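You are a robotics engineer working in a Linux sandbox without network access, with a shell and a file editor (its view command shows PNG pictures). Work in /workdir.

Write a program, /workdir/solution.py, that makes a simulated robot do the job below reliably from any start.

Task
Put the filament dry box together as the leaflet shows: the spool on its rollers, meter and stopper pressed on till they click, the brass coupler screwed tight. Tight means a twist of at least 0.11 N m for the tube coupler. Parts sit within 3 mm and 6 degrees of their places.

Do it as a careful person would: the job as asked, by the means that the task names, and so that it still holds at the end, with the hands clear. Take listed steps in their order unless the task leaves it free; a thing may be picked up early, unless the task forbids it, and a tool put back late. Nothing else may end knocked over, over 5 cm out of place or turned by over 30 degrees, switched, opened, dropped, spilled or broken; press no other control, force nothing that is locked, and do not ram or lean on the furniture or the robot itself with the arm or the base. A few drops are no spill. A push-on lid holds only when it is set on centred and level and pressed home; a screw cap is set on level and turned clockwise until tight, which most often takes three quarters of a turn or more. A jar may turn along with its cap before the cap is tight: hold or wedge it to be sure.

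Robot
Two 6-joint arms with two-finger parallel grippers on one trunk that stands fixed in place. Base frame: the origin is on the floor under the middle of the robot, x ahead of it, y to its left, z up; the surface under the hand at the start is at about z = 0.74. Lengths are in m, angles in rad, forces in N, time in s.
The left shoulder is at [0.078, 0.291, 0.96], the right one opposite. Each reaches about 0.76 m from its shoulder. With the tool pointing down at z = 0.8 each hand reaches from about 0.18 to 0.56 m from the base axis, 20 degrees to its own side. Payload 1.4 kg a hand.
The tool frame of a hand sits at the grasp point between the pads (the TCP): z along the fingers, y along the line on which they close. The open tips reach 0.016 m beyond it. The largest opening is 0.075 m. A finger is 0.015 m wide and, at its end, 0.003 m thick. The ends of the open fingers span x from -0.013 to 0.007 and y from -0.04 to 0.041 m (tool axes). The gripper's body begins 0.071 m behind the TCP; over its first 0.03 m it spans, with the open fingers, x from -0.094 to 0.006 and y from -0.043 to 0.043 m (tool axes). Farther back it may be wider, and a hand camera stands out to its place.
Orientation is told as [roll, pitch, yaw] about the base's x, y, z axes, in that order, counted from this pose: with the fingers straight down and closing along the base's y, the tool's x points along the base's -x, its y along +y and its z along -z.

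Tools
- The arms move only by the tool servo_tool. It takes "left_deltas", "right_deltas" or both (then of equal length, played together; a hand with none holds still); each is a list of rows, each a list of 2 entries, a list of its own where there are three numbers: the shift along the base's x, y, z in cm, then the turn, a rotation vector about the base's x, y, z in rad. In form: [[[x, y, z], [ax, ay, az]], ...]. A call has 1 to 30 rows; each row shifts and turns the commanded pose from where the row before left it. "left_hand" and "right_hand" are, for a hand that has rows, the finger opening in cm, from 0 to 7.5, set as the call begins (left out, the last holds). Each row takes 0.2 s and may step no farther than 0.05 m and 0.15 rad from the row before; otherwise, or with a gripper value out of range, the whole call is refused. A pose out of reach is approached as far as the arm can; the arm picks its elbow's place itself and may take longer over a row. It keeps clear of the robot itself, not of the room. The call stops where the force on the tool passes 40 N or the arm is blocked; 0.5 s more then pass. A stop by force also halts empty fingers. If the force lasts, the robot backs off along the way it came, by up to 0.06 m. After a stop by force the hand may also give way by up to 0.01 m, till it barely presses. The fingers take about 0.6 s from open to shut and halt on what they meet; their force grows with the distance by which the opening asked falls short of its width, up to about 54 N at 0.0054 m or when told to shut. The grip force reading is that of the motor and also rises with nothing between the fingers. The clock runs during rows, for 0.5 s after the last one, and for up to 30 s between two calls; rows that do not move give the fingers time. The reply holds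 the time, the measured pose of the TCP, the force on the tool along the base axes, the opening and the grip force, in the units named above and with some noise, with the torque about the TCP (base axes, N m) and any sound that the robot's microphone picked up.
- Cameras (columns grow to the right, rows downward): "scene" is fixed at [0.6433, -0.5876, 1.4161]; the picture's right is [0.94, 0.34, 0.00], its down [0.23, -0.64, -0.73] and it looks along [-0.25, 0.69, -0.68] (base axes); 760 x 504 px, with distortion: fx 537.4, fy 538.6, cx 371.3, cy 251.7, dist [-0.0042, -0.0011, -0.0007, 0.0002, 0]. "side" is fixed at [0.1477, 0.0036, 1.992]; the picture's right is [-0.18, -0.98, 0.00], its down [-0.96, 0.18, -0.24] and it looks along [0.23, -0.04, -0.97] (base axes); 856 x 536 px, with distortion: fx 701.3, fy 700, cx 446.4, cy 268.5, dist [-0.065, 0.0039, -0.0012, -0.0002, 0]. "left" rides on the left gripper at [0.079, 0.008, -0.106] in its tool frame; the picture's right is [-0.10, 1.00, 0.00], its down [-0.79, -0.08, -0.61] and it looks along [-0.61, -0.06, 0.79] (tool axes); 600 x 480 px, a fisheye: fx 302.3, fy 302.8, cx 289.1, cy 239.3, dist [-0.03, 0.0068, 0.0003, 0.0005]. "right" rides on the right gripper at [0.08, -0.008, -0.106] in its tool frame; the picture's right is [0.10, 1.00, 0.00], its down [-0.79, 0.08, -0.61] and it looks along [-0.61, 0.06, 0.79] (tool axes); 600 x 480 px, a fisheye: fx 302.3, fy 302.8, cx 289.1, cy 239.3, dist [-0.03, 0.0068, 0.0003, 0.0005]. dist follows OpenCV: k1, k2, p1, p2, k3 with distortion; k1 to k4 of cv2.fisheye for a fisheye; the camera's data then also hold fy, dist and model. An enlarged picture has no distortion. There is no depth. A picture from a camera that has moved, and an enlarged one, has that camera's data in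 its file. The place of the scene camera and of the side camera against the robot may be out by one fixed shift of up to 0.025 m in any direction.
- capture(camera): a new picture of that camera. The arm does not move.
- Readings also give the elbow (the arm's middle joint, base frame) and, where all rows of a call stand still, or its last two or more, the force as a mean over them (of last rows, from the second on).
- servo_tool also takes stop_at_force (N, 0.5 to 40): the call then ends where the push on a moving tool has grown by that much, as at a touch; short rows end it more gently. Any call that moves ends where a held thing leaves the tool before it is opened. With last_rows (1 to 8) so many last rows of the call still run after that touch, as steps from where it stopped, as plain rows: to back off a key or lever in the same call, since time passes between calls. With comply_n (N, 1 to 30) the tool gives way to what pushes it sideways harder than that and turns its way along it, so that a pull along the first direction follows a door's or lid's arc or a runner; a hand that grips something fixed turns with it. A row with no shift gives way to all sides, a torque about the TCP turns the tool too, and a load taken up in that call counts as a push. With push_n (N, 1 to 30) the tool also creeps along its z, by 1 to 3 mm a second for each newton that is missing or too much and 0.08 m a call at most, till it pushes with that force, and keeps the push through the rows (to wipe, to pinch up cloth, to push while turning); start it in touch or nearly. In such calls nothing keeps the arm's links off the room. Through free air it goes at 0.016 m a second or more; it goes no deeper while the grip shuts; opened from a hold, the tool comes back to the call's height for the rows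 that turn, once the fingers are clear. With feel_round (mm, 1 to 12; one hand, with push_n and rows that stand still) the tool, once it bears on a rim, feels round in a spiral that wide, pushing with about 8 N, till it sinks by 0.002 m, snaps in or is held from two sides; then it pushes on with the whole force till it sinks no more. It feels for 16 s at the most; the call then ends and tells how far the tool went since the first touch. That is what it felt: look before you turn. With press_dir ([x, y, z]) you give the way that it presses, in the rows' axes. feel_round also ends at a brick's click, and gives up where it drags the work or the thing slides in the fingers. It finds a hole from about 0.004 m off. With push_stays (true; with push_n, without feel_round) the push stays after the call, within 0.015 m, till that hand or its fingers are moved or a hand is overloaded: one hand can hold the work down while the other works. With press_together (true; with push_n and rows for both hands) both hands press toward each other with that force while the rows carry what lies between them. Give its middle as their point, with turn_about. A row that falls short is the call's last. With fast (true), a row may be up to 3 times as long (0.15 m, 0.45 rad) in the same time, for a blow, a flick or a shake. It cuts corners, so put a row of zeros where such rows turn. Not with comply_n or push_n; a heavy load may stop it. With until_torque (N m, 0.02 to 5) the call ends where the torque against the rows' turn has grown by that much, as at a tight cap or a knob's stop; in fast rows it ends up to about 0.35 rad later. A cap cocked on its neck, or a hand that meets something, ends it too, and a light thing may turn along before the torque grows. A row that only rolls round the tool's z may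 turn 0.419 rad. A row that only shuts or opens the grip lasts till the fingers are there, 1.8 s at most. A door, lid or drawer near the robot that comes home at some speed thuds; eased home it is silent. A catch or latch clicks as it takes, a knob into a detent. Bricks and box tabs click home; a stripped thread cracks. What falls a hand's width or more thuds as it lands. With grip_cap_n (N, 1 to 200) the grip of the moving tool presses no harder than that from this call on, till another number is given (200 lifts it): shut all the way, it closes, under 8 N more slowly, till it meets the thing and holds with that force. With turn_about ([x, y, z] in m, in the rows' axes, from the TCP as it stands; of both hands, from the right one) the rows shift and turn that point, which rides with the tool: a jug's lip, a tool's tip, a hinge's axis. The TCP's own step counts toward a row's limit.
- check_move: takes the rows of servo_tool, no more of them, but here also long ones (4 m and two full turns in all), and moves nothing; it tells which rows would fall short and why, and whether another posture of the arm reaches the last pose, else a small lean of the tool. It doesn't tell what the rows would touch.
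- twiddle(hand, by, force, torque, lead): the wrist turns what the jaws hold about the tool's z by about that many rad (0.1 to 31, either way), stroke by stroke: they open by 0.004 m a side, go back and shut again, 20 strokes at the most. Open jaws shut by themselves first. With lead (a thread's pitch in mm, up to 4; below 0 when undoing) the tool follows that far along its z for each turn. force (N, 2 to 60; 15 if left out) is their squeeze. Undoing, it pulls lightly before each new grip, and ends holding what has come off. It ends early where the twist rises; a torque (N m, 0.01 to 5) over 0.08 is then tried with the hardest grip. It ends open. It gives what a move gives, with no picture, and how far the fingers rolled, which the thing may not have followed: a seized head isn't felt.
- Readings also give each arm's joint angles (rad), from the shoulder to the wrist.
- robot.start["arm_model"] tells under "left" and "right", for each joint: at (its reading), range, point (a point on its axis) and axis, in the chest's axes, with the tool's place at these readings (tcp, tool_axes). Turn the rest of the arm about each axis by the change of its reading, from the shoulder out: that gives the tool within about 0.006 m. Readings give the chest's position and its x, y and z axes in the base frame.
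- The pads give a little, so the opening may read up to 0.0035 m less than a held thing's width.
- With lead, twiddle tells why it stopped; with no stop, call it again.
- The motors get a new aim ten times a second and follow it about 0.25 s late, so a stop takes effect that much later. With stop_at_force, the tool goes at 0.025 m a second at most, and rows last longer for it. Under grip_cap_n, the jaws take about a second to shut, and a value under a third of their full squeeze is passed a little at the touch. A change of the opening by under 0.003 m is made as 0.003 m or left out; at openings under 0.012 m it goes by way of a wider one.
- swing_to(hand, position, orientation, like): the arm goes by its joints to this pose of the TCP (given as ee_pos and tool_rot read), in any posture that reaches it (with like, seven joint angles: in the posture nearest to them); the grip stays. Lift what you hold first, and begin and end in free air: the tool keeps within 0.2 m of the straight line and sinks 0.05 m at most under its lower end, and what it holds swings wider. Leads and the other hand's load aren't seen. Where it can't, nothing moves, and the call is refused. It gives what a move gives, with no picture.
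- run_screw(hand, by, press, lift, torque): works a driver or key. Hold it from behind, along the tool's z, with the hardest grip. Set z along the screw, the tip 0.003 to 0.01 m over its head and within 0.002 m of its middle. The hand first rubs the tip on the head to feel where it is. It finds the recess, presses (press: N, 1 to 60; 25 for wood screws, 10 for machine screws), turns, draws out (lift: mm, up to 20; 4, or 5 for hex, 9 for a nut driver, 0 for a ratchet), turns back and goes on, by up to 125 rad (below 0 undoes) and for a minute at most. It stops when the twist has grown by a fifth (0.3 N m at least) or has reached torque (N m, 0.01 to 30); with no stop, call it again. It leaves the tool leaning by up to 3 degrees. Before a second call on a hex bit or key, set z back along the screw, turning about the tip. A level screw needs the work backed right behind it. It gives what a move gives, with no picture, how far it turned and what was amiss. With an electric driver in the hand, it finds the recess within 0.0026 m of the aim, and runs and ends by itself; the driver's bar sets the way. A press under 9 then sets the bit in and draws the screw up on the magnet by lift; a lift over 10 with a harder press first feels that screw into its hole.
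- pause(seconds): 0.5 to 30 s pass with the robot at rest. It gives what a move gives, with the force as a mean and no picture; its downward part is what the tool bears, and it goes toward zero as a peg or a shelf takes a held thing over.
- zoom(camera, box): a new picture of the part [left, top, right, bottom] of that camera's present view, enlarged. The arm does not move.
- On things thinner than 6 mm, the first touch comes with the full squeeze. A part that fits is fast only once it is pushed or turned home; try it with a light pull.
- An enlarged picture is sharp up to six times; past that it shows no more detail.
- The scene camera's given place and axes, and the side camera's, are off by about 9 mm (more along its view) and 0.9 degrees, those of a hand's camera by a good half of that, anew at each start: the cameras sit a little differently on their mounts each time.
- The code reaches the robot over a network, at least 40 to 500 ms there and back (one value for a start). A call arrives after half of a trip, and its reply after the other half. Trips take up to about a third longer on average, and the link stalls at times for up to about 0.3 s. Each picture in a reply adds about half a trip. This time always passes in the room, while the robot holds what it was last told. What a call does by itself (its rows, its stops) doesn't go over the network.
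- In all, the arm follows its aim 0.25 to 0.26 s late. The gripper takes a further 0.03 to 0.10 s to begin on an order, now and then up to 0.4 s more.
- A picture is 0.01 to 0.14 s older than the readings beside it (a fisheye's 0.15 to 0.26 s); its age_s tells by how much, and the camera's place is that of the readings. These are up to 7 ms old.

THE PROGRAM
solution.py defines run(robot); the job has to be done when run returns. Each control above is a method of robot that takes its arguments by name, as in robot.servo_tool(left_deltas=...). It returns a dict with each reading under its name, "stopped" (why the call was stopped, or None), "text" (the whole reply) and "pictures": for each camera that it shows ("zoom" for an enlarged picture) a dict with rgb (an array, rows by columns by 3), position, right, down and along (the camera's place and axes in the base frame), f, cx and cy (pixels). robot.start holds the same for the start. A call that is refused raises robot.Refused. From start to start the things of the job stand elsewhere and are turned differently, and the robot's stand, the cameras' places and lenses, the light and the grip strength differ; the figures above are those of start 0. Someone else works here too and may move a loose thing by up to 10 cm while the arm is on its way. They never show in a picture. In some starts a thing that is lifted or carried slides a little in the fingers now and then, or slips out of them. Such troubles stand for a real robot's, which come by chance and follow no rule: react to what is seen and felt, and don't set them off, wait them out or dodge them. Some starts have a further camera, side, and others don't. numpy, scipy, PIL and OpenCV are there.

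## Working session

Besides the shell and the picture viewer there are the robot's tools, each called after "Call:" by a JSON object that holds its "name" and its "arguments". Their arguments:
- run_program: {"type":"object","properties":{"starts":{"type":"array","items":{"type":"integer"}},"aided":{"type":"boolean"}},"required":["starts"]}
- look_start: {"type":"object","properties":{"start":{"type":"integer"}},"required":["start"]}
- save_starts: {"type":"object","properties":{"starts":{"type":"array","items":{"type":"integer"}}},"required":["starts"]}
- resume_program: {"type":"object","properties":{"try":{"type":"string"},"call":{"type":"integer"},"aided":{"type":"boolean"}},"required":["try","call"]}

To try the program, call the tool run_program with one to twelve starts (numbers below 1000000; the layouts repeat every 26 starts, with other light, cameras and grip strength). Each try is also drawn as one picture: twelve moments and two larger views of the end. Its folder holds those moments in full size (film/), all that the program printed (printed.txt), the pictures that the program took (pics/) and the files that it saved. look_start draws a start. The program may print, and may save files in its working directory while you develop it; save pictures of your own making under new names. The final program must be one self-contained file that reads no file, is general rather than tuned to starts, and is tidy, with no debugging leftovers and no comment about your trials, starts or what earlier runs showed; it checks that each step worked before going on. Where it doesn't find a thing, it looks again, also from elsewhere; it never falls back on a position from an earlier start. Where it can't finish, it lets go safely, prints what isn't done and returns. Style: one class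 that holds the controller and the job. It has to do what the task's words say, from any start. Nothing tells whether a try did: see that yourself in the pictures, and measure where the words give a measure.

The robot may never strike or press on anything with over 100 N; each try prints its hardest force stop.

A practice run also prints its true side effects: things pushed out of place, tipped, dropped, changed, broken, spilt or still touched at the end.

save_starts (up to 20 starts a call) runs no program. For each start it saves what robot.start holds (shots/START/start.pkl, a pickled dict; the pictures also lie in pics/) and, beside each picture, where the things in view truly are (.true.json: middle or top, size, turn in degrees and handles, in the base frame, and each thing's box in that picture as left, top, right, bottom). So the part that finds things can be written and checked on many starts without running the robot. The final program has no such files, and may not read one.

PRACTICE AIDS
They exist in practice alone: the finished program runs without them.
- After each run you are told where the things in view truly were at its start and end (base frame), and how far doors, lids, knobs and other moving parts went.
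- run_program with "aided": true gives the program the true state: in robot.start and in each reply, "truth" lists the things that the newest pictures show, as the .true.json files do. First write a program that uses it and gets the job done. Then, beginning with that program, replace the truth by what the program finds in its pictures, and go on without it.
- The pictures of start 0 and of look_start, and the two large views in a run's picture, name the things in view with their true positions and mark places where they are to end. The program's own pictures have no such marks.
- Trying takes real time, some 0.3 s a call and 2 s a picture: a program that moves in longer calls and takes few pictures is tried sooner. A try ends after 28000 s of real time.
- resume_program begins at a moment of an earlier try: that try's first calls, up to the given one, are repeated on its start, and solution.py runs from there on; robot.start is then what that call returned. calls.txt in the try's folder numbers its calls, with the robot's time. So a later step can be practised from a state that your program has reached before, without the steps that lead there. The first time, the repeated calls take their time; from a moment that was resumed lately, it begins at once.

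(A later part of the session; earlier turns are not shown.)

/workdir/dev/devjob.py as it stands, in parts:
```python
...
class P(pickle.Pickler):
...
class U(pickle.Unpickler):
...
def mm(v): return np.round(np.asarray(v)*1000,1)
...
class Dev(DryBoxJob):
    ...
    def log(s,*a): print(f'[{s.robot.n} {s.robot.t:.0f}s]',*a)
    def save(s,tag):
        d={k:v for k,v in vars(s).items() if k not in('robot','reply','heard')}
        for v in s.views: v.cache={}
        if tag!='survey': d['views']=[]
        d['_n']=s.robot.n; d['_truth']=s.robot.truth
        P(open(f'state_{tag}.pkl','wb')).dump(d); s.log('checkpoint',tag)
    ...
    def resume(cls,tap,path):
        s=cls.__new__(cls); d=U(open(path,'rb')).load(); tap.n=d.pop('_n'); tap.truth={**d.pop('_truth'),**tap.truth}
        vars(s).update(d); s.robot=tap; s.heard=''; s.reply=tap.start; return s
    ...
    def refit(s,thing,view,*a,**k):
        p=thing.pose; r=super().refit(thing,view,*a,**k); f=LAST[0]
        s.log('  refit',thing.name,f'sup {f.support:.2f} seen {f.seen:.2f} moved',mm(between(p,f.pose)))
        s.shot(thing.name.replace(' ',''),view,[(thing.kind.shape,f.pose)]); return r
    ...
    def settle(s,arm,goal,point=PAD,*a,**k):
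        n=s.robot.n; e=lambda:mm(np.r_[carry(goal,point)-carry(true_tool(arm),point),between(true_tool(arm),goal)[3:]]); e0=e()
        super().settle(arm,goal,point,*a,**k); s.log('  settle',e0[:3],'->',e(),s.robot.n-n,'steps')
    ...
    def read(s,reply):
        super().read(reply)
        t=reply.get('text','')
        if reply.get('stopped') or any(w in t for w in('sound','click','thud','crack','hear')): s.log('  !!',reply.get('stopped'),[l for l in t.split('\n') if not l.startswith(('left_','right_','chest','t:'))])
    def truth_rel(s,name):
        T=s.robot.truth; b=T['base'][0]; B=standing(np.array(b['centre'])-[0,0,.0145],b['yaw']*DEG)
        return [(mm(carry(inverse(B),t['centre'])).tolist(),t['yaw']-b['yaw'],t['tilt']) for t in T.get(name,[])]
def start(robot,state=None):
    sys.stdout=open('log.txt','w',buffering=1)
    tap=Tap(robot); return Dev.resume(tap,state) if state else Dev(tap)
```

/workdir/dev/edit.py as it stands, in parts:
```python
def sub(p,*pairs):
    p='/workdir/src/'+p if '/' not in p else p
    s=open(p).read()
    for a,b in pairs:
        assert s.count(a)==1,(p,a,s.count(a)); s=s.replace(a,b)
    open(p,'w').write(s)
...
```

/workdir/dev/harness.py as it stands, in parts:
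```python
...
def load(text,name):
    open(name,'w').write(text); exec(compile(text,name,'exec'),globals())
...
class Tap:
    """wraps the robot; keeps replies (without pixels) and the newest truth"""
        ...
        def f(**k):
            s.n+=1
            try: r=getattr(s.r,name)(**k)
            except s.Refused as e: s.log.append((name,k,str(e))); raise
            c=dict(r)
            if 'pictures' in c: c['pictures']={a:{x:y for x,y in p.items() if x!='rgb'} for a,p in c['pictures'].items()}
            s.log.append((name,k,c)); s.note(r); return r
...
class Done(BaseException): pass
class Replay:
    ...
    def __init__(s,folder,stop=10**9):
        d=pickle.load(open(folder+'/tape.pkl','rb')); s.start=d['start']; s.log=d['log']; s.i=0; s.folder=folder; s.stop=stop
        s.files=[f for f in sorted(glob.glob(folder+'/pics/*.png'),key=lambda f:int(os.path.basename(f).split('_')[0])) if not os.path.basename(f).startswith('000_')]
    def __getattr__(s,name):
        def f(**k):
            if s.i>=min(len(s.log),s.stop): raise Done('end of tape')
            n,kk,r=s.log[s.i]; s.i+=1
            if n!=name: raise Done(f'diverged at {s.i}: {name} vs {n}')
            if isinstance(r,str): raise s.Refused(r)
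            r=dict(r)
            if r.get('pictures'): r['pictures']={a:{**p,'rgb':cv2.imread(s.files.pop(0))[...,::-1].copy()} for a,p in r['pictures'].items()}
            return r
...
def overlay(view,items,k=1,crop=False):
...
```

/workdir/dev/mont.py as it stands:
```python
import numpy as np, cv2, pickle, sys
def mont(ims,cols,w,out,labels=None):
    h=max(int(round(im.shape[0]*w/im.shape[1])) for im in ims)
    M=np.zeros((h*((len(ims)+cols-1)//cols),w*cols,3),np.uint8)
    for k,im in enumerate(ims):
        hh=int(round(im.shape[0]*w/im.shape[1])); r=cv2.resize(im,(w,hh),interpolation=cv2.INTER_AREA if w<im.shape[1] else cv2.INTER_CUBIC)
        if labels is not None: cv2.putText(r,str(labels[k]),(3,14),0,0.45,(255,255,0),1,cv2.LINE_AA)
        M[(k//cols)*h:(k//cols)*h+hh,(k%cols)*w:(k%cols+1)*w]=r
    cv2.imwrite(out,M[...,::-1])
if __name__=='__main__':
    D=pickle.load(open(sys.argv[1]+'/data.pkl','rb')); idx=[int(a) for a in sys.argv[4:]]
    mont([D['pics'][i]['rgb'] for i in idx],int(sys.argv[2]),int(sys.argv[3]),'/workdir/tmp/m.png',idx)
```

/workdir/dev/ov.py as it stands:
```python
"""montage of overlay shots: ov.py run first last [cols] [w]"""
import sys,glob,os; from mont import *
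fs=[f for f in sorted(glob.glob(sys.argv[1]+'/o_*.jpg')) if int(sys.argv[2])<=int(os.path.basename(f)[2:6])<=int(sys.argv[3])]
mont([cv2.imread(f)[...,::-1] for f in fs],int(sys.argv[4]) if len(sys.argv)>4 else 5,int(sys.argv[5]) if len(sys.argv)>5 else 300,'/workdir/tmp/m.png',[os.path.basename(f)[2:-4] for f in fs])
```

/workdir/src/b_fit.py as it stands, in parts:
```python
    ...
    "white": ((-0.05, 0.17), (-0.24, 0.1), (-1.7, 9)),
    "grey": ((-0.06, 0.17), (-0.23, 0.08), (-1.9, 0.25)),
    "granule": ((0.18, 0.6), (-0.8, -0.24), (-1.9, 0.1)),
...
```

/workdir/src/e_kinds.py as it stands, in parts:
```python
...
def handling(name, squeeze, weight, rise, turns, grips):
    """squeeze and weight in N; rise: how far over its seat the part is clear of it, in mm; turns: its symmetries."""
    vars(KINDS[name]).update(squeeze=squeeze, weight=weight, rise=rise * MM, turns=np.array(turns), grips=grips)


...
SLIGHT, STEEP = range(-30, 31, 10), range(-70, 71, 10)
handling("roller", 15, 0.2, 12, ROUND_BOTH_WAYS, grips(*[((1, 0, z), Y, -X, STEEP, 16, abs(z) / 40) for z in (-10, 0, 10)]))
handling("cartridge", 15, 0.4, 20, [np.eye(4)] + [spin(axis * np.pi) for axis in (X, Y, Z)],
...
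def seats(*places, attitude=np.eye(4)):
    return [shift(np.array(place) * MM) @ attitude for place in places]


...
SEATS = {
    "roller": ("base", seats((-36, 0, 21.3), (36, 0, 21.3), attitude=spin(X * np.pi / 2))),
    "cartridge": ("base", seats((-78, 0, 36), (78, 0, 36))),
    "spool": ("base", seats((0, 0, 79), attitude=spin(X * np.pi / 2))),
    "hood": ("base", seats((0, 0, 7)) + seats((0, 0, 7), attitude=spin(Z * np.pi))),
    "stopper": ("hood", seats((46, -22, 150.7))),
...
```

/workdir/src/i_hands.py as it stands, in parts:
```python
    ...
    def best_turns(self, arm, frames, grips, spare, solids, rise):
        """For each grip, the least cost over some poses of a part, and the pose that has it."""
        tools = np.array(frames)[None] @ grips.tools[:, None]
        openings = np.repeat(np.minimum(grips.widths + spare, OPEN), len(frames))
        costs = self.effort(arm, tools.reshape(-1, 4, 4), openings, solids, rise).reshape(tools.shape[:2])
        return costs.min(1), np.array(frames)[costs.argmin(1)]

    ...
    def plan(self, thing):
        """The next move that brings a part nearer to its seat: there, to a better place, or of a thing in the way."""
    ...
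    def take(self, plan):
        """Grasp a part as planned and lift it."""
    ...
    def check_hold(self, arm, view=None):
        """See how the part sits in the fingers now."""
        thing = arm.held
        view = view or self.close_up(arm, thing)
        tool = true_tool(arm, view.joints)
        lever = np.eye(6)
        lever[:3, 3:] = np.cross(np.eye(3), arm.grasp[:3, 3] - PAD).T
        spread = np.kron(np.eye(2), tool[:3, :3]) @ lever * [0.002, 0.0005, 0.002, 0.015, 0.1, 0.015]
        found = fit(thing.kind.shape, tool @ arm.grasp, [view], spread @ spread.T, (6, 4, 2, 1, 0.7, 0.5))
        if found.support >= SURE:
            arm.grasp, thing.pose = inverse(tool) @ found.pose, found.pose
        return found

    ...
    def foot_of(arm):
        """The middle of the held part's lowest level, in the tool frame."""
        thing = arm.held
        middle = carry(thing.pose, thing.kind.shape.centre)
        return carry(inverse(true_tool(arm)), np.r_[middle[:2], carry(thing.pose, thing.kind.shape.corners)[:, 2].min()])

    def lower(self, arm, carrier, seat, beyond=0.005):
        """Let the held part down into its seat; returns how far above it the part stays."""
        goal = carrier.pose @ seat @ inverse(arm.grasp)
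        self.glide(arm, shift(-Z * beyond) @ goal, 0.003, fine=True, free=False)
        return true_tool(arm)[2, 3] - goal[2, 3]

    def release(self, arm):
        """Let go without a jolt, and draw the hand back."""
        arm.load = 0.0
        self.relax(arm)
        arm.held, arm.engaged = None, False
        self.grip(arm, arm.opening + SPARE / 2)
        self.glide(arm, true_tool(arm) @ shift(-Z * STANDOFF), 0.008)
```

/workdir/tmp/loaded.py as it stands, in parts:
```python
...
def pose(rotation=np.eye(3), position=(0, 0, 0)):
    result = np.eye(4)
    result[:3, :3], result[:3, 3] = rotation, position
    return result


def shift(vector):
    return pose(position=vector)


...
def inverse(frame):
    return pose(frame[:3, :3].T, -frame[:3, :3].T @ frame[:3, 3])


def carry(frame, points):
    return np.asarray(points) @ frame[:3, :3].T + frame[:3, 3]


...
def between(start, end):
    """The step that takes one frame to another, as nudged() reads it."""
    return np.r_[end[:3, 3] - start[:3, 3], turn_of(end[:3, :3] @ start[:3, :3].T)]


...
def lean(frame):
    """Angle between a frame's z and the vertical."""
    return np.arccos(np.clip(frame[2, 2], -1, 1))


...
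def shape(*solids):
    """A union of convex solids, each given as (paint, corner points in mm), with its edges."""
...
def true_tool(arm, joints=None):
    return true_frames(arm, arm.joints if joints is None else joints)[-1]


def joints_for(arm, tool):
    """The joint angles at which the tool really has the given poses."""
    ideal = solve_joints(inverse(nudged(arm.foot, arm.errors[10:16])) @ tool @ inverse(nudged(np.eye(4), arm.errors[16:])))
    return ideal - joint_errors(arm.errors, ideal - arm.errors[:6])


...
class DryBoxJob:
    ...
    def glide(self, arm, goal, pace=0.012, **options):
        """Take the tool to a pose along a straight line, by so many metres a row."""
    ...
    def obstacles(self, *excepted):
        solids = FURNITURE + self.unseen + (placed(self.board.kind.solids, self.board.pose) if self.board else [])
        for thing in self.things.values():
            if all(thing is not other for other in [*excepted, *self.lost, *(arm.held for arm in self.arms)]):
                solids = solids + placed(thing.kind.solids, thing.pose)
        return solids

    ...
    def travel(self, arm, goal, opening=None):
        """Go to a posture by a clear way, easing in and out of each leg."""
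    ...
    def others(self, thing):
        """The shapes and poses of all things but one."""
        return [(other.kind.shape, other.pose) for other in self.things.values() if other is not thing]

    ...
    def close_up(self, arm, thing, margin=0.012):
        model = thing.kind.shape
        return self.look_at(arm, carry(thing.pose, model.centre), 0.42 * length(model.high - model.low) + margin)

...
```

View /workdir/tmp/m.png

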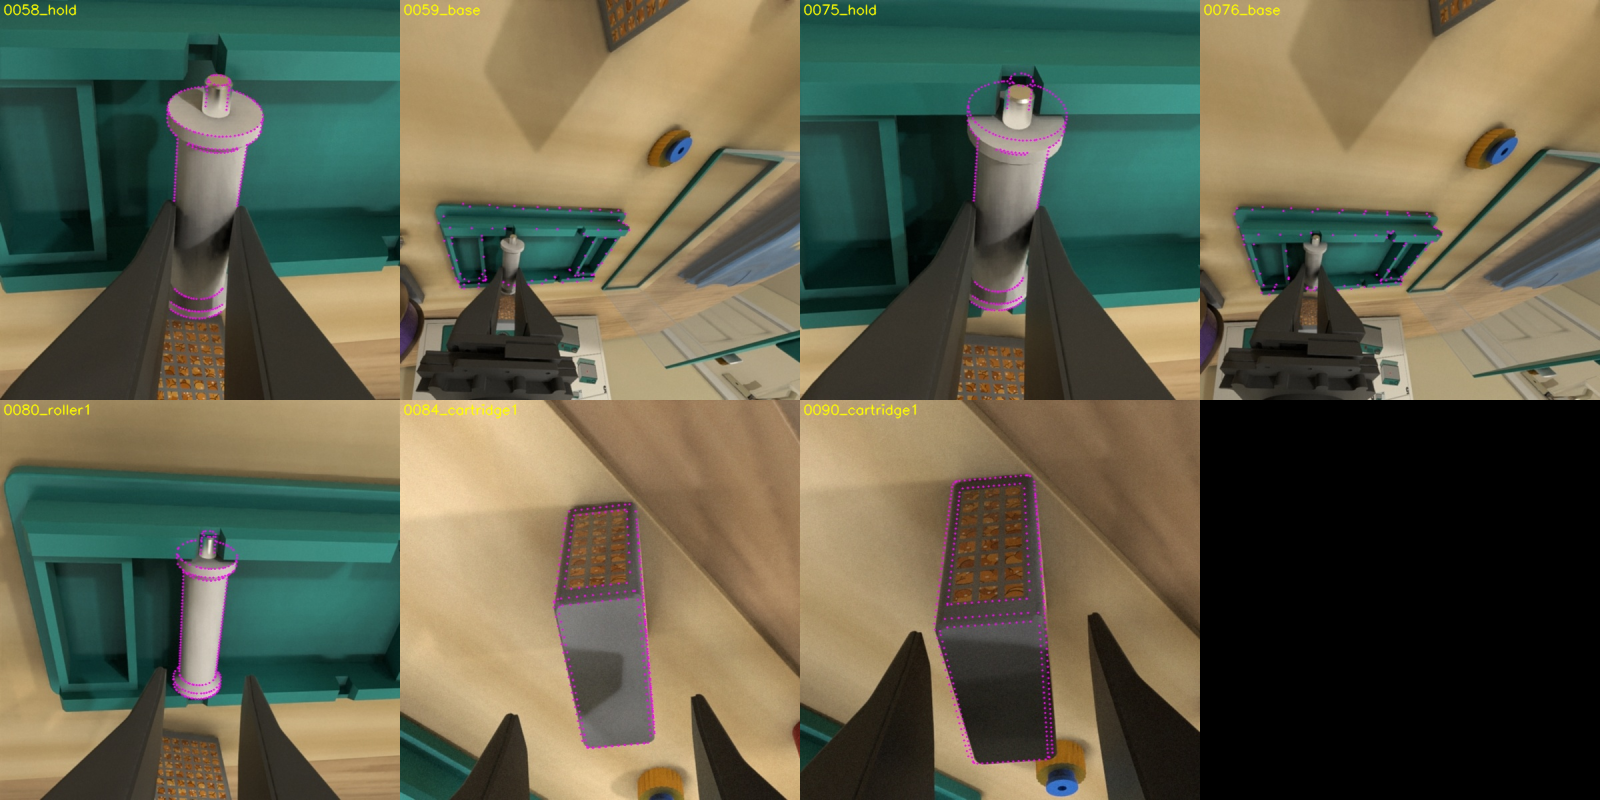

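```bash
cd /workdir; cat dev/edit.py; python3 - <<'E'
import sys; sys.path.insert(0,'dev')
from edit import *
sub('src/b_fit.py',('"grey": ((-0.06, 0.17), (-0.23, 0.08), (-1.9, 0.25))','"grey": ((-0.06, 0.2), (-0.3, 0.08), (-3, 0.25))'))
sub('src/i_hands.py',('(6, 4, 2, 1, 0.7, 0.5))','(6, 4, 2, 1, 0.7, 0.5),\n                    others=self.others(thing))'))
sub('src/e_kinds.py',('handling("roller", 15, 0.2, 12,','handling("roller", 20, 0.2, 18,'),('(-36, 0, 21.3), (36, 0, 21.3)','(-36, 0, 22), (36, 0, 22)'),('(-78, 0, 36), (78, 0, 36)','(-78, 0, 36.5), (78, 0, 36.5)'),('seats((0, 0, 7)) + seats((0, 0, 7),','seats((0, 0, 7.5)) + seats((0, 0, 7.5),'))
E
cat > solution.py <<'E'
import sys; sys.path.insert(0,'/workdir/dev')
from devjob import *
def feel(job,arm,**k):
    p=true_tool(arm); t0=job.reply['t']
    r=job.robot.servo_tool(**{arm.name+'_deltas':[[[0,0,0],[0,0,0]]]*3},press_dir=[0,0,-1],**k); job.read(r)
    job.log('FEEL',k,'moved',mm(between(p,true_tool(arm))),'F',arm.force,'dt',r['t']-t0)
    if r['stopped']: arm.command=arm.reading
def bring(job,arm,c,seat,gates):
    thing,kind=arm.held,arm.held.kind
    held=Record(tools=inverse(arm.grasp)[None],widths=np.array([arm.width]))
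    seat=inverse(c.pose)@job.best_turns(arm,c.pose@seat@kind.turns,held,SPARE/2,job.obstacles(),0.02)[1][0]
    over=lambda h:shift(Z*h)@c.pose@seat@inverse(arm.grasp)
    job.travel(arm,joints_for(arm,over(gates[0])))
    for h in gates[1:]:
        job.check_hold(arm); job.refit(c,job.close_up(arm,c),(.002,.01)); job.glide(arm,over(h),.008)
    job.check_hold(arm); job.refit(c,job.close_up(arm,c),(.002,.01)); job.settle(arm,over(h),job.foot_of(arm),(.0007,.002,.025))
    return seat
def run(robot):
    job=start(robot,'/workdir/runs/014_start4/state_spool.pkl')
    try:
        for name,gates in(('hood',(.145,.075,.036,.026)),('stopper',(.03,.016,.011)),('meter',(.03,.014,.009)),('coupler',(.03,.016,.011))):
            thing=job.things[name]; plan=job.plan(thing); arm=plan.arm; c=plan.carrier
            job.take(plan); seat=bring(job,arm,c,plan.seat,gates)
            rel=lambda:job.log('   off seat',mm(c.pose[:3,:3].T@(thing.pose[:3,3]-(c.pose@seat)[:3,3])),'tilt',lean(thing.pose)/DEG)
            rel(); job.save('over_'+name)
            if name=='hood': job.lower(arm,c,seat)
            else:
                job.glide(arm,shift(-Z*.005)@true_tool(arm),.002,fine=True,free=False); rel()
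                feel(job,arm,push_n=25 if name!='coupler' else 8,feel_round=4,grip_cap_n=50)
            rel(); job.check_hold(arm); job.refit(c,job.close_up(arm,c),(.002,.01)); rel()
            if name=='coupler': job.save('coupler_on'); break
            job.release(arm); v=job.close_up(arm,thing,.03); job.refit(c,v,(.002,.01)); job.refit(thing,v); rel(); thing.carrier=c; job.log(job.truth_rel(thing.kind.name)); job.save(name)
    except Exception: traceback.print_exc(file=sys.stdout)
    finally: job.robot.save()
E
```

```text
def sub(p,*pairs):
    p='/workdir/src/'+p if '/' not in p else p
    s=open(p).read()
    for a,b in pairs:
        assert s.count(a)==1,(p,a,s.count(a)); s=s.replace(a,b)
    open(p,'w').write(s)
def replace_def(p,name,text):
    """replace a function/method (with decorators) by new text"""
    import re
    p='/workdir/src/'+p if '/' not in p else p
    L=open(p).read().split('\n'); i=[k for k,l in enumerate(L) if re.match(r'\s*def '+name+r'\(',l)]; assert len(i)==1,(name,i); i=i[0]
    ind=len(L[i])-len(L[i].lstrip()); j=i+1
    while j<len(L) and (not L[j].strip() or len(L[j])-len(L[j].lstrip())>ind): j+=1
    while not L[j-1].strip(): j-=1
    while L[i-1].strip().startswith('@'): i-=1
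    new=text.strip('\n').split('\n') if text.strip() else []
    if not new and i>0 and not L[i-1].strip(): i-=1
    open(p,'w').write('\n'.join(L[:i]+new+L[j:]))
```

Call:
{"name": "resume_program", "arguments": {"try": "014_start4", "call": 371, "aided": true}}

```text
start 4: the program ran to its end; ended at 654 s after 31 calls; force stops 0; side effects: dry hood is still touched; picture: runs/018_start4/film.png
truly, at the start (base frame, m): roller base middle [0.486, 0.018, 0.76], turned -88.0 degrees; spool roller middle [0.472, -0.156, 0.756], turned -2.0 degrees; desiccant cartridge middle [0.583, -0.021, 0.775], turned -13.0 degrees; spool roller middle [0.445, -0.277, 0.753], turned 67.0 degrees; desiccant cartridge middle [0.33, 0.023, 0.775], turned -37.0 degrees; sample spool middle [0.542, -0.181, 0.809], turned -88.0 degrees; clear hood middle [0.475, 0.223, 0.829], turned 2.0 degrees; humidity meter middle [0.322, 0.285, 0.754], turned 134.0 degrees; outlet stopper middle [0.314, 0.135, 0.754], turned -88.0 degrees; tube coupler middle [0.385, 0.116, 0.755], turned 35.0 degrees; roller rest middle [0.386, -0.18, 0.752], turned -88.0 degrees; dry box kit board middle [0.456, 0.017, 0.743], turned -88.0 degrees; spool cradle middle [0.542, -0.181, 0.753], turned -88.0 degrees; folded blue t-shirt middle [0.455, 0.445, 0.771], turned -89.0 degrees; folded blue t-shirt middle [0.465, 0.45, 0.75], turned -91.0 degrees
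truly, at the end (base frame, m): roller base middle [0.493, 0.018, 0.76], turned -90.0 degrees; spool roller middle [0.492, 0.054, 0.768], turned -90.0 degrees; desiccant cartridge middle [0.493, -0.06, 0.791], turned 90.0 degrees; spool roller middle [0.492, -0.018, 0.768], turned 90.0 degrees; desiccant cartridge middle [0.497, 0.096, 0.789], turned -87.0 degrees; sample spool middle [0.52, 0.024, 0.801], turned 67.0 degrees; clear hood middle [0.519, 0.018, 0.907], turned 91.0 degrees; humidity meter middle [0.322, 0.285, 0.754], turned 134.0 degrees; outlet stopper middle [0.314, 0.135, 0.754], turned -88.0 degrees; tube coupler middle [0.385, 0.116, 0.755], turned 35.0 degrees; dry box kit board middle [0.456, 0.017, 0.743], turned -88.0 degrees; dry box leaflet middle [0.762, 0.033, 0.873], turned -97.0 degrees; spool cradle middle [0.543, -0.181, 0.753], turned -88.0 degrees; blue t-shirt middle [0.488, -0.499, 0.777], its own corners (two of the hem, then the upper outer ends) [[0.464, -0.528, 0.745], [0.475, -0.469, 0.745], [0.458, -0.41, 0.745], [0.534, -0.545, 0.745]], the middle of its top edge [0.502, -0.472, 0.804], 19% lying open; shirt basket middle [0.48, -0.49, 0.77], turned -90.0 degrees; roller rest middle [0.386, -0.18, 0.752], turned -88.0 degrees
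```

```bash
cd /workdir; cat runs/018_start4/log.txt | cut -c1-420
```

```text
[371 602s] TAKE hood left cost 1.41 width 44 tilt 40
[375 616s]   refit hood sup 0.48 seen 0.74 moved [-0.5 -0.4  1.2 -2.4  2.7  4.2]
[378 621s]   settle [-0.9 -1.9 -1. ] -> [  0.7   0.6   1.4   2.1 -13.8  -2.1] 2 steps
[380 623s]   refit hood sup 0.38 seen 0.64 moved [-0.1 -0.5  1.5 -2.8 -1.1 -1.9]
[382 626s]   settle [ 0.6  3.5 -1.5] -> [ -0.7  -0.2   0.9 -14.2   4.5  -0.1] 2 steps
[385 630s]   hold open 44.1 sup 0.41 seen 0.73 moved [  1.2  -2.3  -0.5   7.8  -2.2 -11.3] F [-0.  -0.1 -5.1]
[388 638s]   hold open 44.1 sup 0.41 seen 0.73 moved [ 0.1 -0.   0.1  0.1  1.5  0.8] F [-4.2  4.6 -7.1]
[389 638s]   refit base sup 0.00 seen 0.00 moved [0. 0. 0. 0. 0. 0.]
[391 642s]   hold open 44.1 sup 0.08 seen 0.62 moved [0. 0. 0. 0. 0. 0.] F [ 4.3 -3.6 -0.8]
[392 642s]   refit base sup 0.00 seen 0.00 moved [0. 0. 0. 0. 0. 0.]
[394 645s]   hold open 44.1 sup 0.41 seen 0.58 moved [-0.8  1.2 -0.  -5.1 -5.1  6.6] F [ 2.5 -2.1 10.1]
[395 645s]   refit base sup 0.00 seen 0.00 moved [0. 0. 0. 0. 0. 0.]
[397 648s]   hold open 44.1 sup 0.40 seen 0.51 moved [ 7.2  0.8 -6.6  0.8 61.1  9.2] F [ 3.5 -1.6 13.3]
[398 648s]   refit base sup 0.00 seen 0.00 moved [0. 0. 0. 0. 0. 0.]
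[401 653s]   !! stopped in row 3 (left hand): the arm was blocked; the commanded pose is now the measured one ["left joints allow a turn about the tool's z of: [2.618, -1.396]", 'stops so far: 1', 'stopped in row 3 (left hand): the arm was blocked; the commanded pose is now the measured one']
Traceback (most recent call last):
  File "solution.py", line 23, in run
    job.take(plan); seat=bring(job,arm,c,plan.seat,gates)
                         ~~~~~^^^^^^^^^^^^^^^^^^^^^^^^^^^
  File "solution.py", line 16, in bring
    job.check_hold(arm); job.refit(c,job.close_up(arm,c),(.002,.01)); job.settle(arm,over(h),job.foot_of(arm),(.0007,.002,.025))
                                                                      ~~~~~~~~~~^^^^^^^^^^^^^^^^^^^^^^^^^^^^^^^^^^^^^^^^^^^^^^^^
  File "/workdir/dev/devjob.py", line 44, in settle
    super().settle(arm,goal,point,*a,**k); s.log('  settle',e0[:3],'->',e(),s.robot.n-n,'steps')
    ~~~~~~~~~~~~~~^^^^^^^^^^^^^^^^^^^^^^^
  File "/workdir/runs/018_start4/loaded.py", line 1091, in settle
    self.drive(arm, [arm.joints + step], fine=True)
    ~~~~~~~~~~^^^^^^^^^^^^^^^^^^^^^^^^^^^^^^^^^^^^^
  File "/workdir/runs/018_start4/loaded.py", line 1056, in drive
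    self.send(arm, commands[1:] + commands[-1:] * 2, **options)
    ~~~~~~~~~^^^^^^^^^^^^^^^^^^^^^^^^^^^^^^^^^^^^^^^^^^^^^^^^^^
  File "/workdir/runs/018_start4/loaded.py", line 1014, in send
    raise Trouble(f"the {arm.name} arm was stopped ({reply['stopped'] or 'out of reach'})")
harness.Trouble: the left arm was stopped (stopped in row 3 (left hand): the arm was blocked; the commanded pose is now the measured one)
```

```bash
cd /workdir; python3 dev/ov.py runs/018_start4 371 400 4 400; ls runs/018_start4/film
```

```text
00_90s.png
01_139s.png
02_163s.png
03_193s.png
04_230s.png
05_270s.png
06_301s.png
07_353s.png
08_415s.png
09_490s.png
10_578s.png
11_654s.png
```

View /workdir/tmp/m.png

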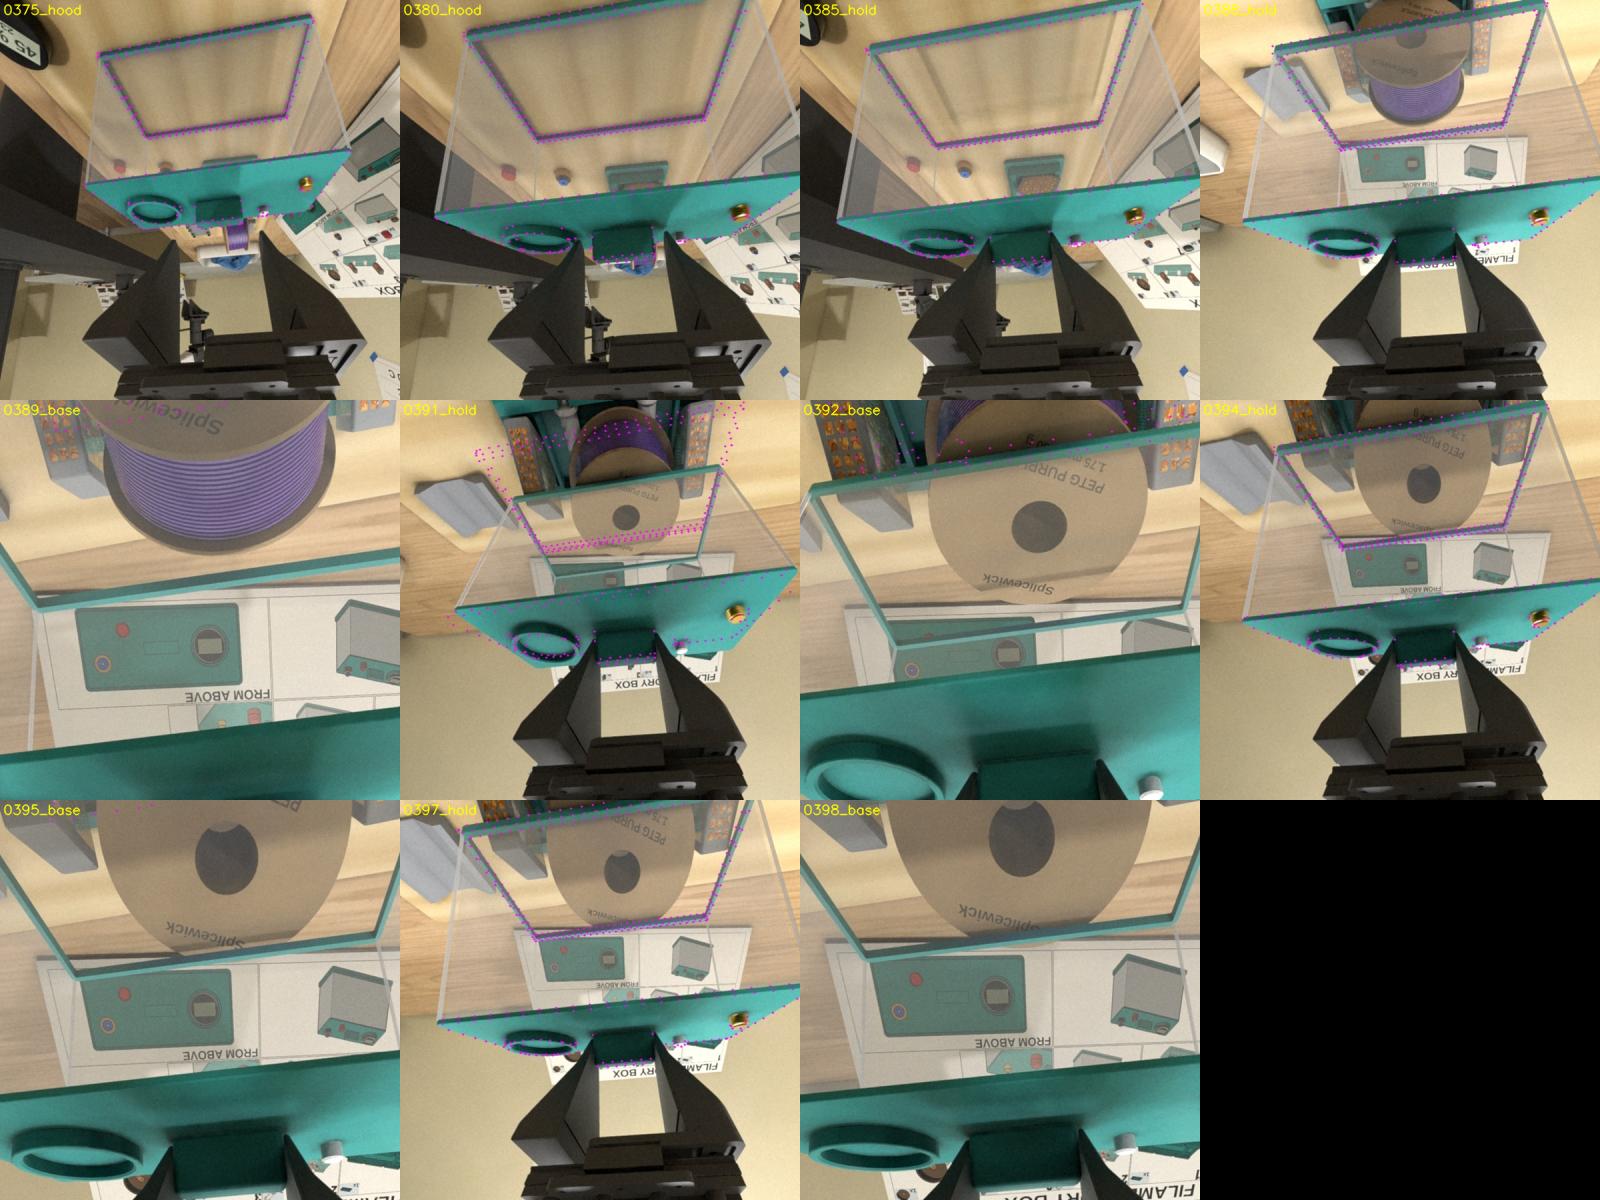

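```bash
cd /workdir; ls runs/018_start4/pics | tail -15; cat > tmp/r18.py <<'E'
import sys; sys.path.insert(0,'/workdir/dev')
from devjob import *
import os
rp=Replay('/workdir/runs/018_start4')
rp.files=rp.files[-13:] if len(rp.files)>13 else rp.files
print(len(rp.files))
os.chdir('/workdir/tmp')
src=open('/workdir/solution.py').read().replace("job=start(robot,'/workdir/runs/014_start4/state_spool.pkl')","job=Dev.resume(Tap(robot),'/workdir/runs/014_start4/state_spool.pkl')").replace('finally: job.robot.save()','finally: pass')
oc=Dev.check_hold
def ch(s,arm,view=None):
    view=s.close_up(arm,arm.held); r=oc(s,arm,view); h=arm.held
    B=s.things['base'].pose
    print('   hood rel base',mm(between(B,h.pose)),'q',arm.joints.round(2).tolist(),'lag',mm(arm.command-arm.joints))
    sp=s.things['spool']; f=fit(sp.kind.shape,sp.pose,[view],[.02]*3+[.03]*3,(25,15,8,4,2,1)); print('   spool',f.support,f.seen,mm(between(sp.pose,f.pose)))
    return r
Dev.check_hold=ch
exec(src)
try: run(rp)
except Done as e: print(e)
E
python3 tmp/r18.py 2>&1 | cut -c1-250 | head -30
```

```text
433_zoom.png
434_zoom.json
434_zoom.png
437_zoom.json
437_zoom.png
438_zoom.json
438_zoom.png
440_zoom.json
440_zoom.png
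441_zoom.json
441_zoom.png
443_zoom.json
443_zoom.png
444_zoom.json
444_zoom.png
12
[371 602s] TAKE hood left cost 1.41 width 44 tilt 40
[375 616s]   refit hood sup 0.03 seen 0.74 moved [ -0.2  -0.9  -0.7 -11.9   4.3 -23.1]
Traceback (most recent call last):
  File "<string>", line 23, in run
  File "/workdir/dev/devjob.py", line 48, in take
    thing=plan.thing; t=thing.pose@plan.grip; s.log('TAKE',thing.name,plan.arm.name,f'cost {plan.cost:.2f} width {plan.width*1000:.0f} tilt {np.arccos(-t[2,2])/DEG:.0f}'); super().take(plan)
                                                                                                                                                                            ~~~~~~~~~~~~^^^^^^
  File "/workdir/tmp/loaded.py", line 1435, in take
    raise self.missing(thing)
harness.Trouble: the hood is not where it was
```

```bash
cd /workdir; python3 - <<'E'
import sys; sys.path.insert(0,'dev')
from edit import *
sub('dev/harness.py',("startswith('000_')]\n","startswith('000_')]\n        s.files=s.files[-sum(len(r.get('pictures') or {}) for _,_,r in s.log if not isinstance(r,str)):]\n"))
E
python3 tmp/r18.py 2>&1 | cut -c1-250 | head -24
```

```text
11
[371 602s] TAKE hood left cost 1.41 width 44 tilt 40
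[375 616s]   refit hood sup 0.48 seen 0.74 moved [-0.5 -0.4  1.2 -2.4  2.7  4.2]
[378 621s]   settle [-0.9 -1.9 -1. ] -> [  0.7   0.6   1.4   2.1 -13.8  -2.1] 2 steps
[380 623s]   refit hood sup 0.38 seen 0.64 moved [-0.1 -0.5  1.5 -2.8 -1.1 -1.9]
[382 626s]   settle [ 0.6  3.5 -1.5] -> [ -0.7  -0.2   0.9 -14.2   4.5  -0.1] 2 steps
[385 630s]   hold open 44.1 sup 0.41 seen 0.73 moved [  1.2  -2.3  -0.5   7.8  -2.2 -11.3] F [-0.  -0.1 -5.1]
   hood rel base [  -14.4   207.7    27.7   -33.5    21.8 -1552.8] q [-0.02, 0.51, 1.38, 1.18, -0.64, 1.53] lag [ -8.3 -44.8 -26.8   5.2  -4.8   8.3]
   spool 0.0074593 0.572 [ 3.6  4.   0.8 -0.1  1.5  0.4]
[388 638s]   hold open 44.1 sup 0.41 seen 0.73 moved [ 0.1 -0.   0.1  0.1  1.5  0.8] F [-4.2  4.6 -7.1]
   hood rel base [ -4.7  -1.8 151.1  -8.   12.5  -4.3] q [-0.7, 0.69, 0.61, 1.27, 0.43, -0.58] lag [-16.1  22.8 -57.    0.8  33.3 -16.3]
   spool 0.058687314 0.536 [ 2.8  1.7  7.4 -0.3 16.4 -5. ]
[389 638s]   refit base sup 0.00 seen 0.00 moved [0. 0. 0. 0. 0. 0.]
[391 642s]   hold open 44.1 sup 0.08 seen 0.62 moved [0. 0. 0. 0. 0. 0.] F [ 4.3 -3.6 -0.8]
   hood rel base [  7.7  -2.4  87.3  -9.8 -30.5  14.3] q [-0.7, 0.55, 1.13, 0.86, 0.47, -0.59] lag [-10.8 -28.  -14.   -7.8   8.9  -7.8]
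   spool 0.06615916 0.588 [ 5.1  1.4  3.1 -0.3  4.9  7.2]
[392 642s]   refit base sup 0.00 seen 0.00 moved [0. 0. 0. 0. 0. 0.]
[394 645s]   hold open 44.1 sup 0.41 seen 0.58 moved [-0.8  1.2 -0.  -5.1 -5.1  6.6] F [ 2.5 -2.1 10.1]
   hood rel base [  38.9   -6.8   76.9  -16.4 -118.7   -3.3] q [-0.7, 0.53, 1.24, 0.67, 0.49, -0.54] lag [ -2.1  49.2  20.7  39.6 -53.7 -31.6]
   spool 0.046868432 0.446 [ 1.9  0.4 -4.  -0.4  4.2 -2.2]
[395 645s]   refit base sup 0.00 seen 0.00 moved [0. 0. 0. 0. 0. 0.]
[397 648s]   hold open 44.1 sup 0.40 seen 0.51 moved [ 7.2  0.8 -6.6  0.8 61.1  9.2] F [ 3.5 -1.6 13.3]
   hood rel base [ 36.7  -8.1  74.7 -20.3 -80.8  -1.8] q [-0.7, 0.53, 1.27, 0.62, 0.5, -0.54] lag [ -2.5  68.4  41.4  85.7 -86.1 -64.7]
   spool 0.04033002 0.418 [ 1.8 -1.5 -6.   0.2  0.9  2. ]
```

```bash
cd /workdir; sed -i "s|    sp=s.things\['spool'\]; f=fit.*|    cv2.imwrite(f'/workdir/tmp/v{s.robot.n}.png',overlay(view,[(t.kind.shape,t.pose) for t in s.things.values() if t.kind.name in('spool','cartridge','base','hood')],1.3)[...,::-1])|" tmp/r18.py; python3 tmp/r18.py >/dev/null 2>&1; python3 -c "
import cv2,numpy as np
a=cv2.imread('tmp/v388.png'); b=cv2.imread('runs/018_start4/film/11_654s.png'); print(b.shape); b=cv2.resize(b,None,fx=a.shape[0]/b.shape[0],fy=a.shape[0]/b.shape[0]); cv2.imwrite('tmp/m.png',np.hstack([a,b]))"
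```

```text
(400, 640, 3)
```

View /workdir/tmp/m.png

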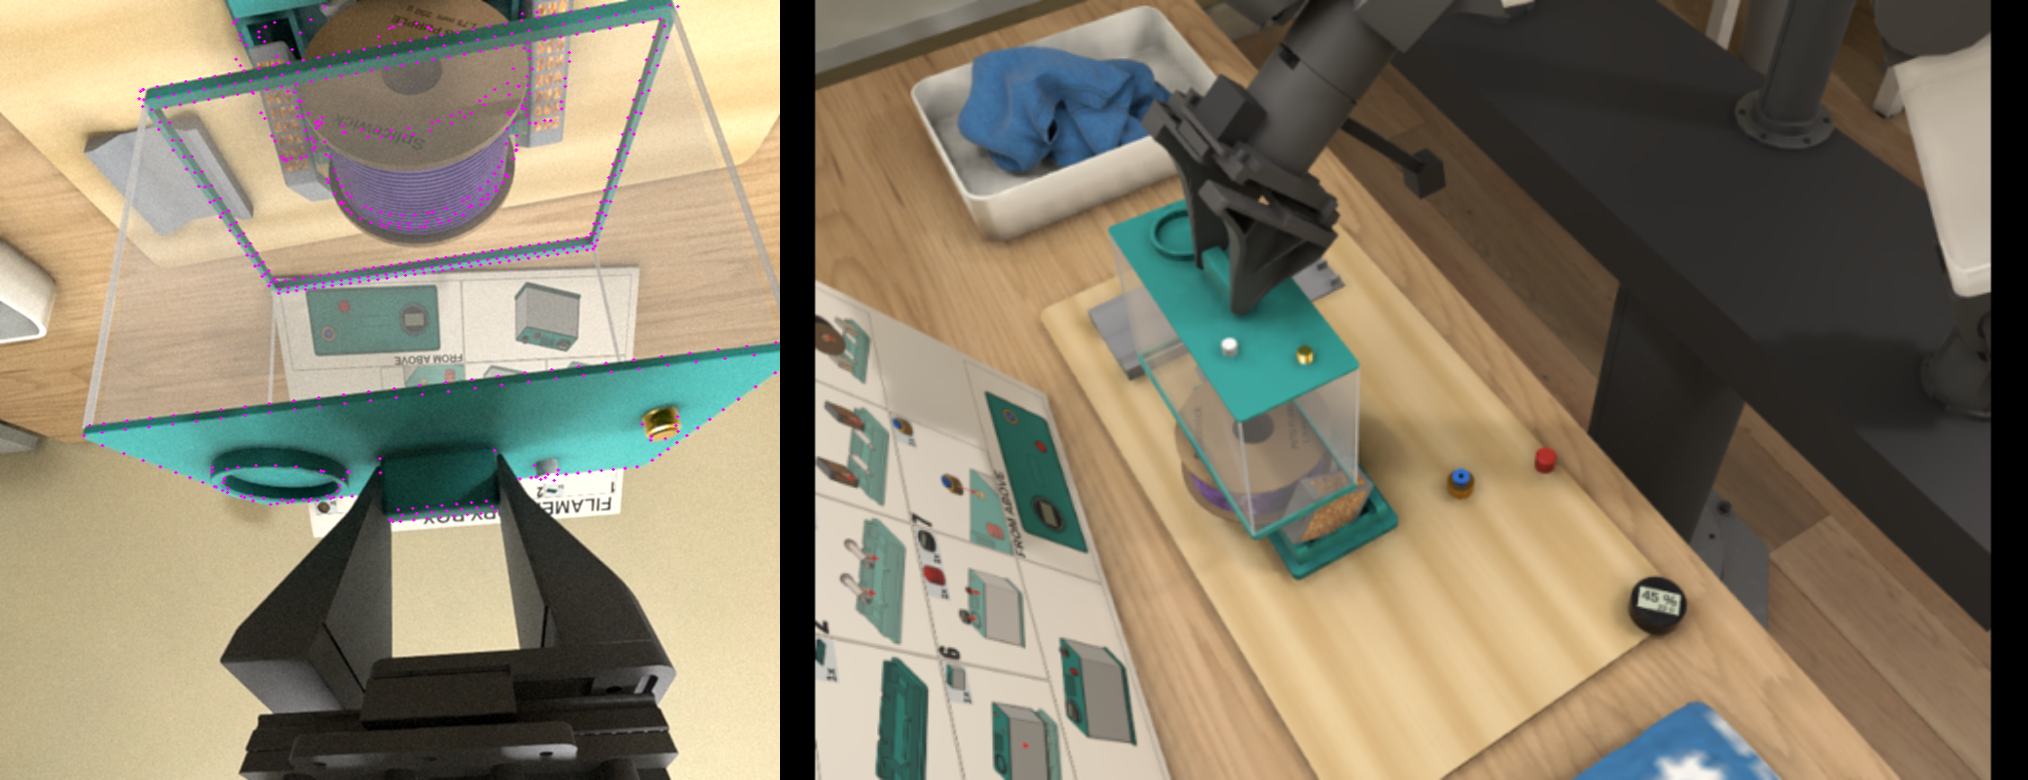

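```bash
cd /workdir; cat > tmp/r18b.py <<'E'
exec(open('/workdir/tmp/r18.py').read().split('oc=Dev.check_hold')[0])
oc=Dev.check_hold
def ch(s,arm,view=None):
    view=s.close_up(arm,arm.held); r=oc(s,arm,view); h=arm.held
    if s.robot.n==388:
        view.cache={}; P(open('/workdir/tmp/v388.pkl','wb')).dump((view,s.things)); raise Done()
    return r
Dev.check_hold=ch
exec(src)
try: run(rp)
except Done as e: print(e)
E
python3 tmp/r18b.py >/dev/null; cat > tmp/t7.py <<'E'
import sys; sys.path.insert(0,'/workdir/dev')
from devjob import *
view,things=U(open('/workdir/tmp/v388.pkl','rb')).load()
def joined(parts):
    """one shape from (shape, pose) pairs"""
    first=np.cumsum([0]+[len(m.corners) for m,_ in parts])
    corners=np.concatenate([carry(f,m.corners) for m,f in parts]); low,high=corners.min(0),corners.max(0)
    return Record(corners=corners,ends=np.concatenate([m.ends+k for (m,_),k in zip(parts,first)]),sides=np.concatenate([m.sides@f[:3,:3].T for m,f in parts]),
      planes=[p@inverse(f) for m,f in parts for p in m.planes],paints=[p for m,_ in parts for p in m.paints],low=low,high=high,centre=(low+high)/2,sharp=np.concatenate([m.sharp for m,_ in parts]))
B=things['base'].pose; h=things['hood']
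for n,t in things.items(): print(n,mm(carry(inverse(B),t.pose[:3,3])),t.pose[:3,2].round(2))
ims=[]
for names in(['spool'],['base','spool','cartridge 1','cartridge 2']):
  M=joined([(things[n].kind.shape,inverse(B)@things[n].pose) for n in names])
  for reaches in((25,15,8,4,2,1),(12,12,8,8,4,2,1)):
    f=fit(M,B,[view],[.012]*3+[.01]*3,reaches,others=[(h.kind.shape,h.pose)]); print(names,f.support,f.seen,mm(between(B,f.pose)))
    ims.append(overlay(view,[(M,f.pose)],2)[:600,300:900])
mont(ims,4,450,'/workdir/tmp/m.png')
E
python3 tmp/t7.py
```

```text
base [-0.  0.  0.] [ 0. -0.  1.]
hood [ -0.3   6.3 151. ] [ 0. -0.  1.]
leaflet [  23.2 -180.6   -1.7] [ 0. -0.  1.]
spool [-0.4 -1.5 79.4] [-1. -0.  0.]
basket [-508.4   12.4   -0.3] [ 0. -0.  1.]
meter [269.7 160.9   1.8] [ 0. -0.  1.]
stopper [118.1 171.9   6.2] [-0. -0.  1.]
coupler [ 98.7 100.4   6.7] [ 0. -0.  1.]
roller 1 [-36.2   1.9  23.2] [-1. -0.  0.]
roller 2 [36.6 -0.  23.6] [ 1.  0. -0.]
cartridge 1 [77.8 -0.7 38.6] [-0. -0.  1.]
cartridge 2 [-78.8   0.5  37.1] [ 0. -0.  1.]
['spool'] 0.050407905 0.498 [ 3.5  0.7  3.1 -0.   1.3  0.6]
['spool'] 0.049188975 0.498 [ 3.2  0.7  4.5 -0.   2.   0.1]
['base', 'spool', 'cartridge 1', 'cartridge 2'] 0.07359106 0.156 [-0.3  0.7 -0.3 -0.2 -0.1  0.7]
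['base', 'spool', 'cartridge 1', 'cartridge 2'] 0.06735559 0.158 [-0.4  0.7 -0.1 -0.2 -0.1  0.7]
```

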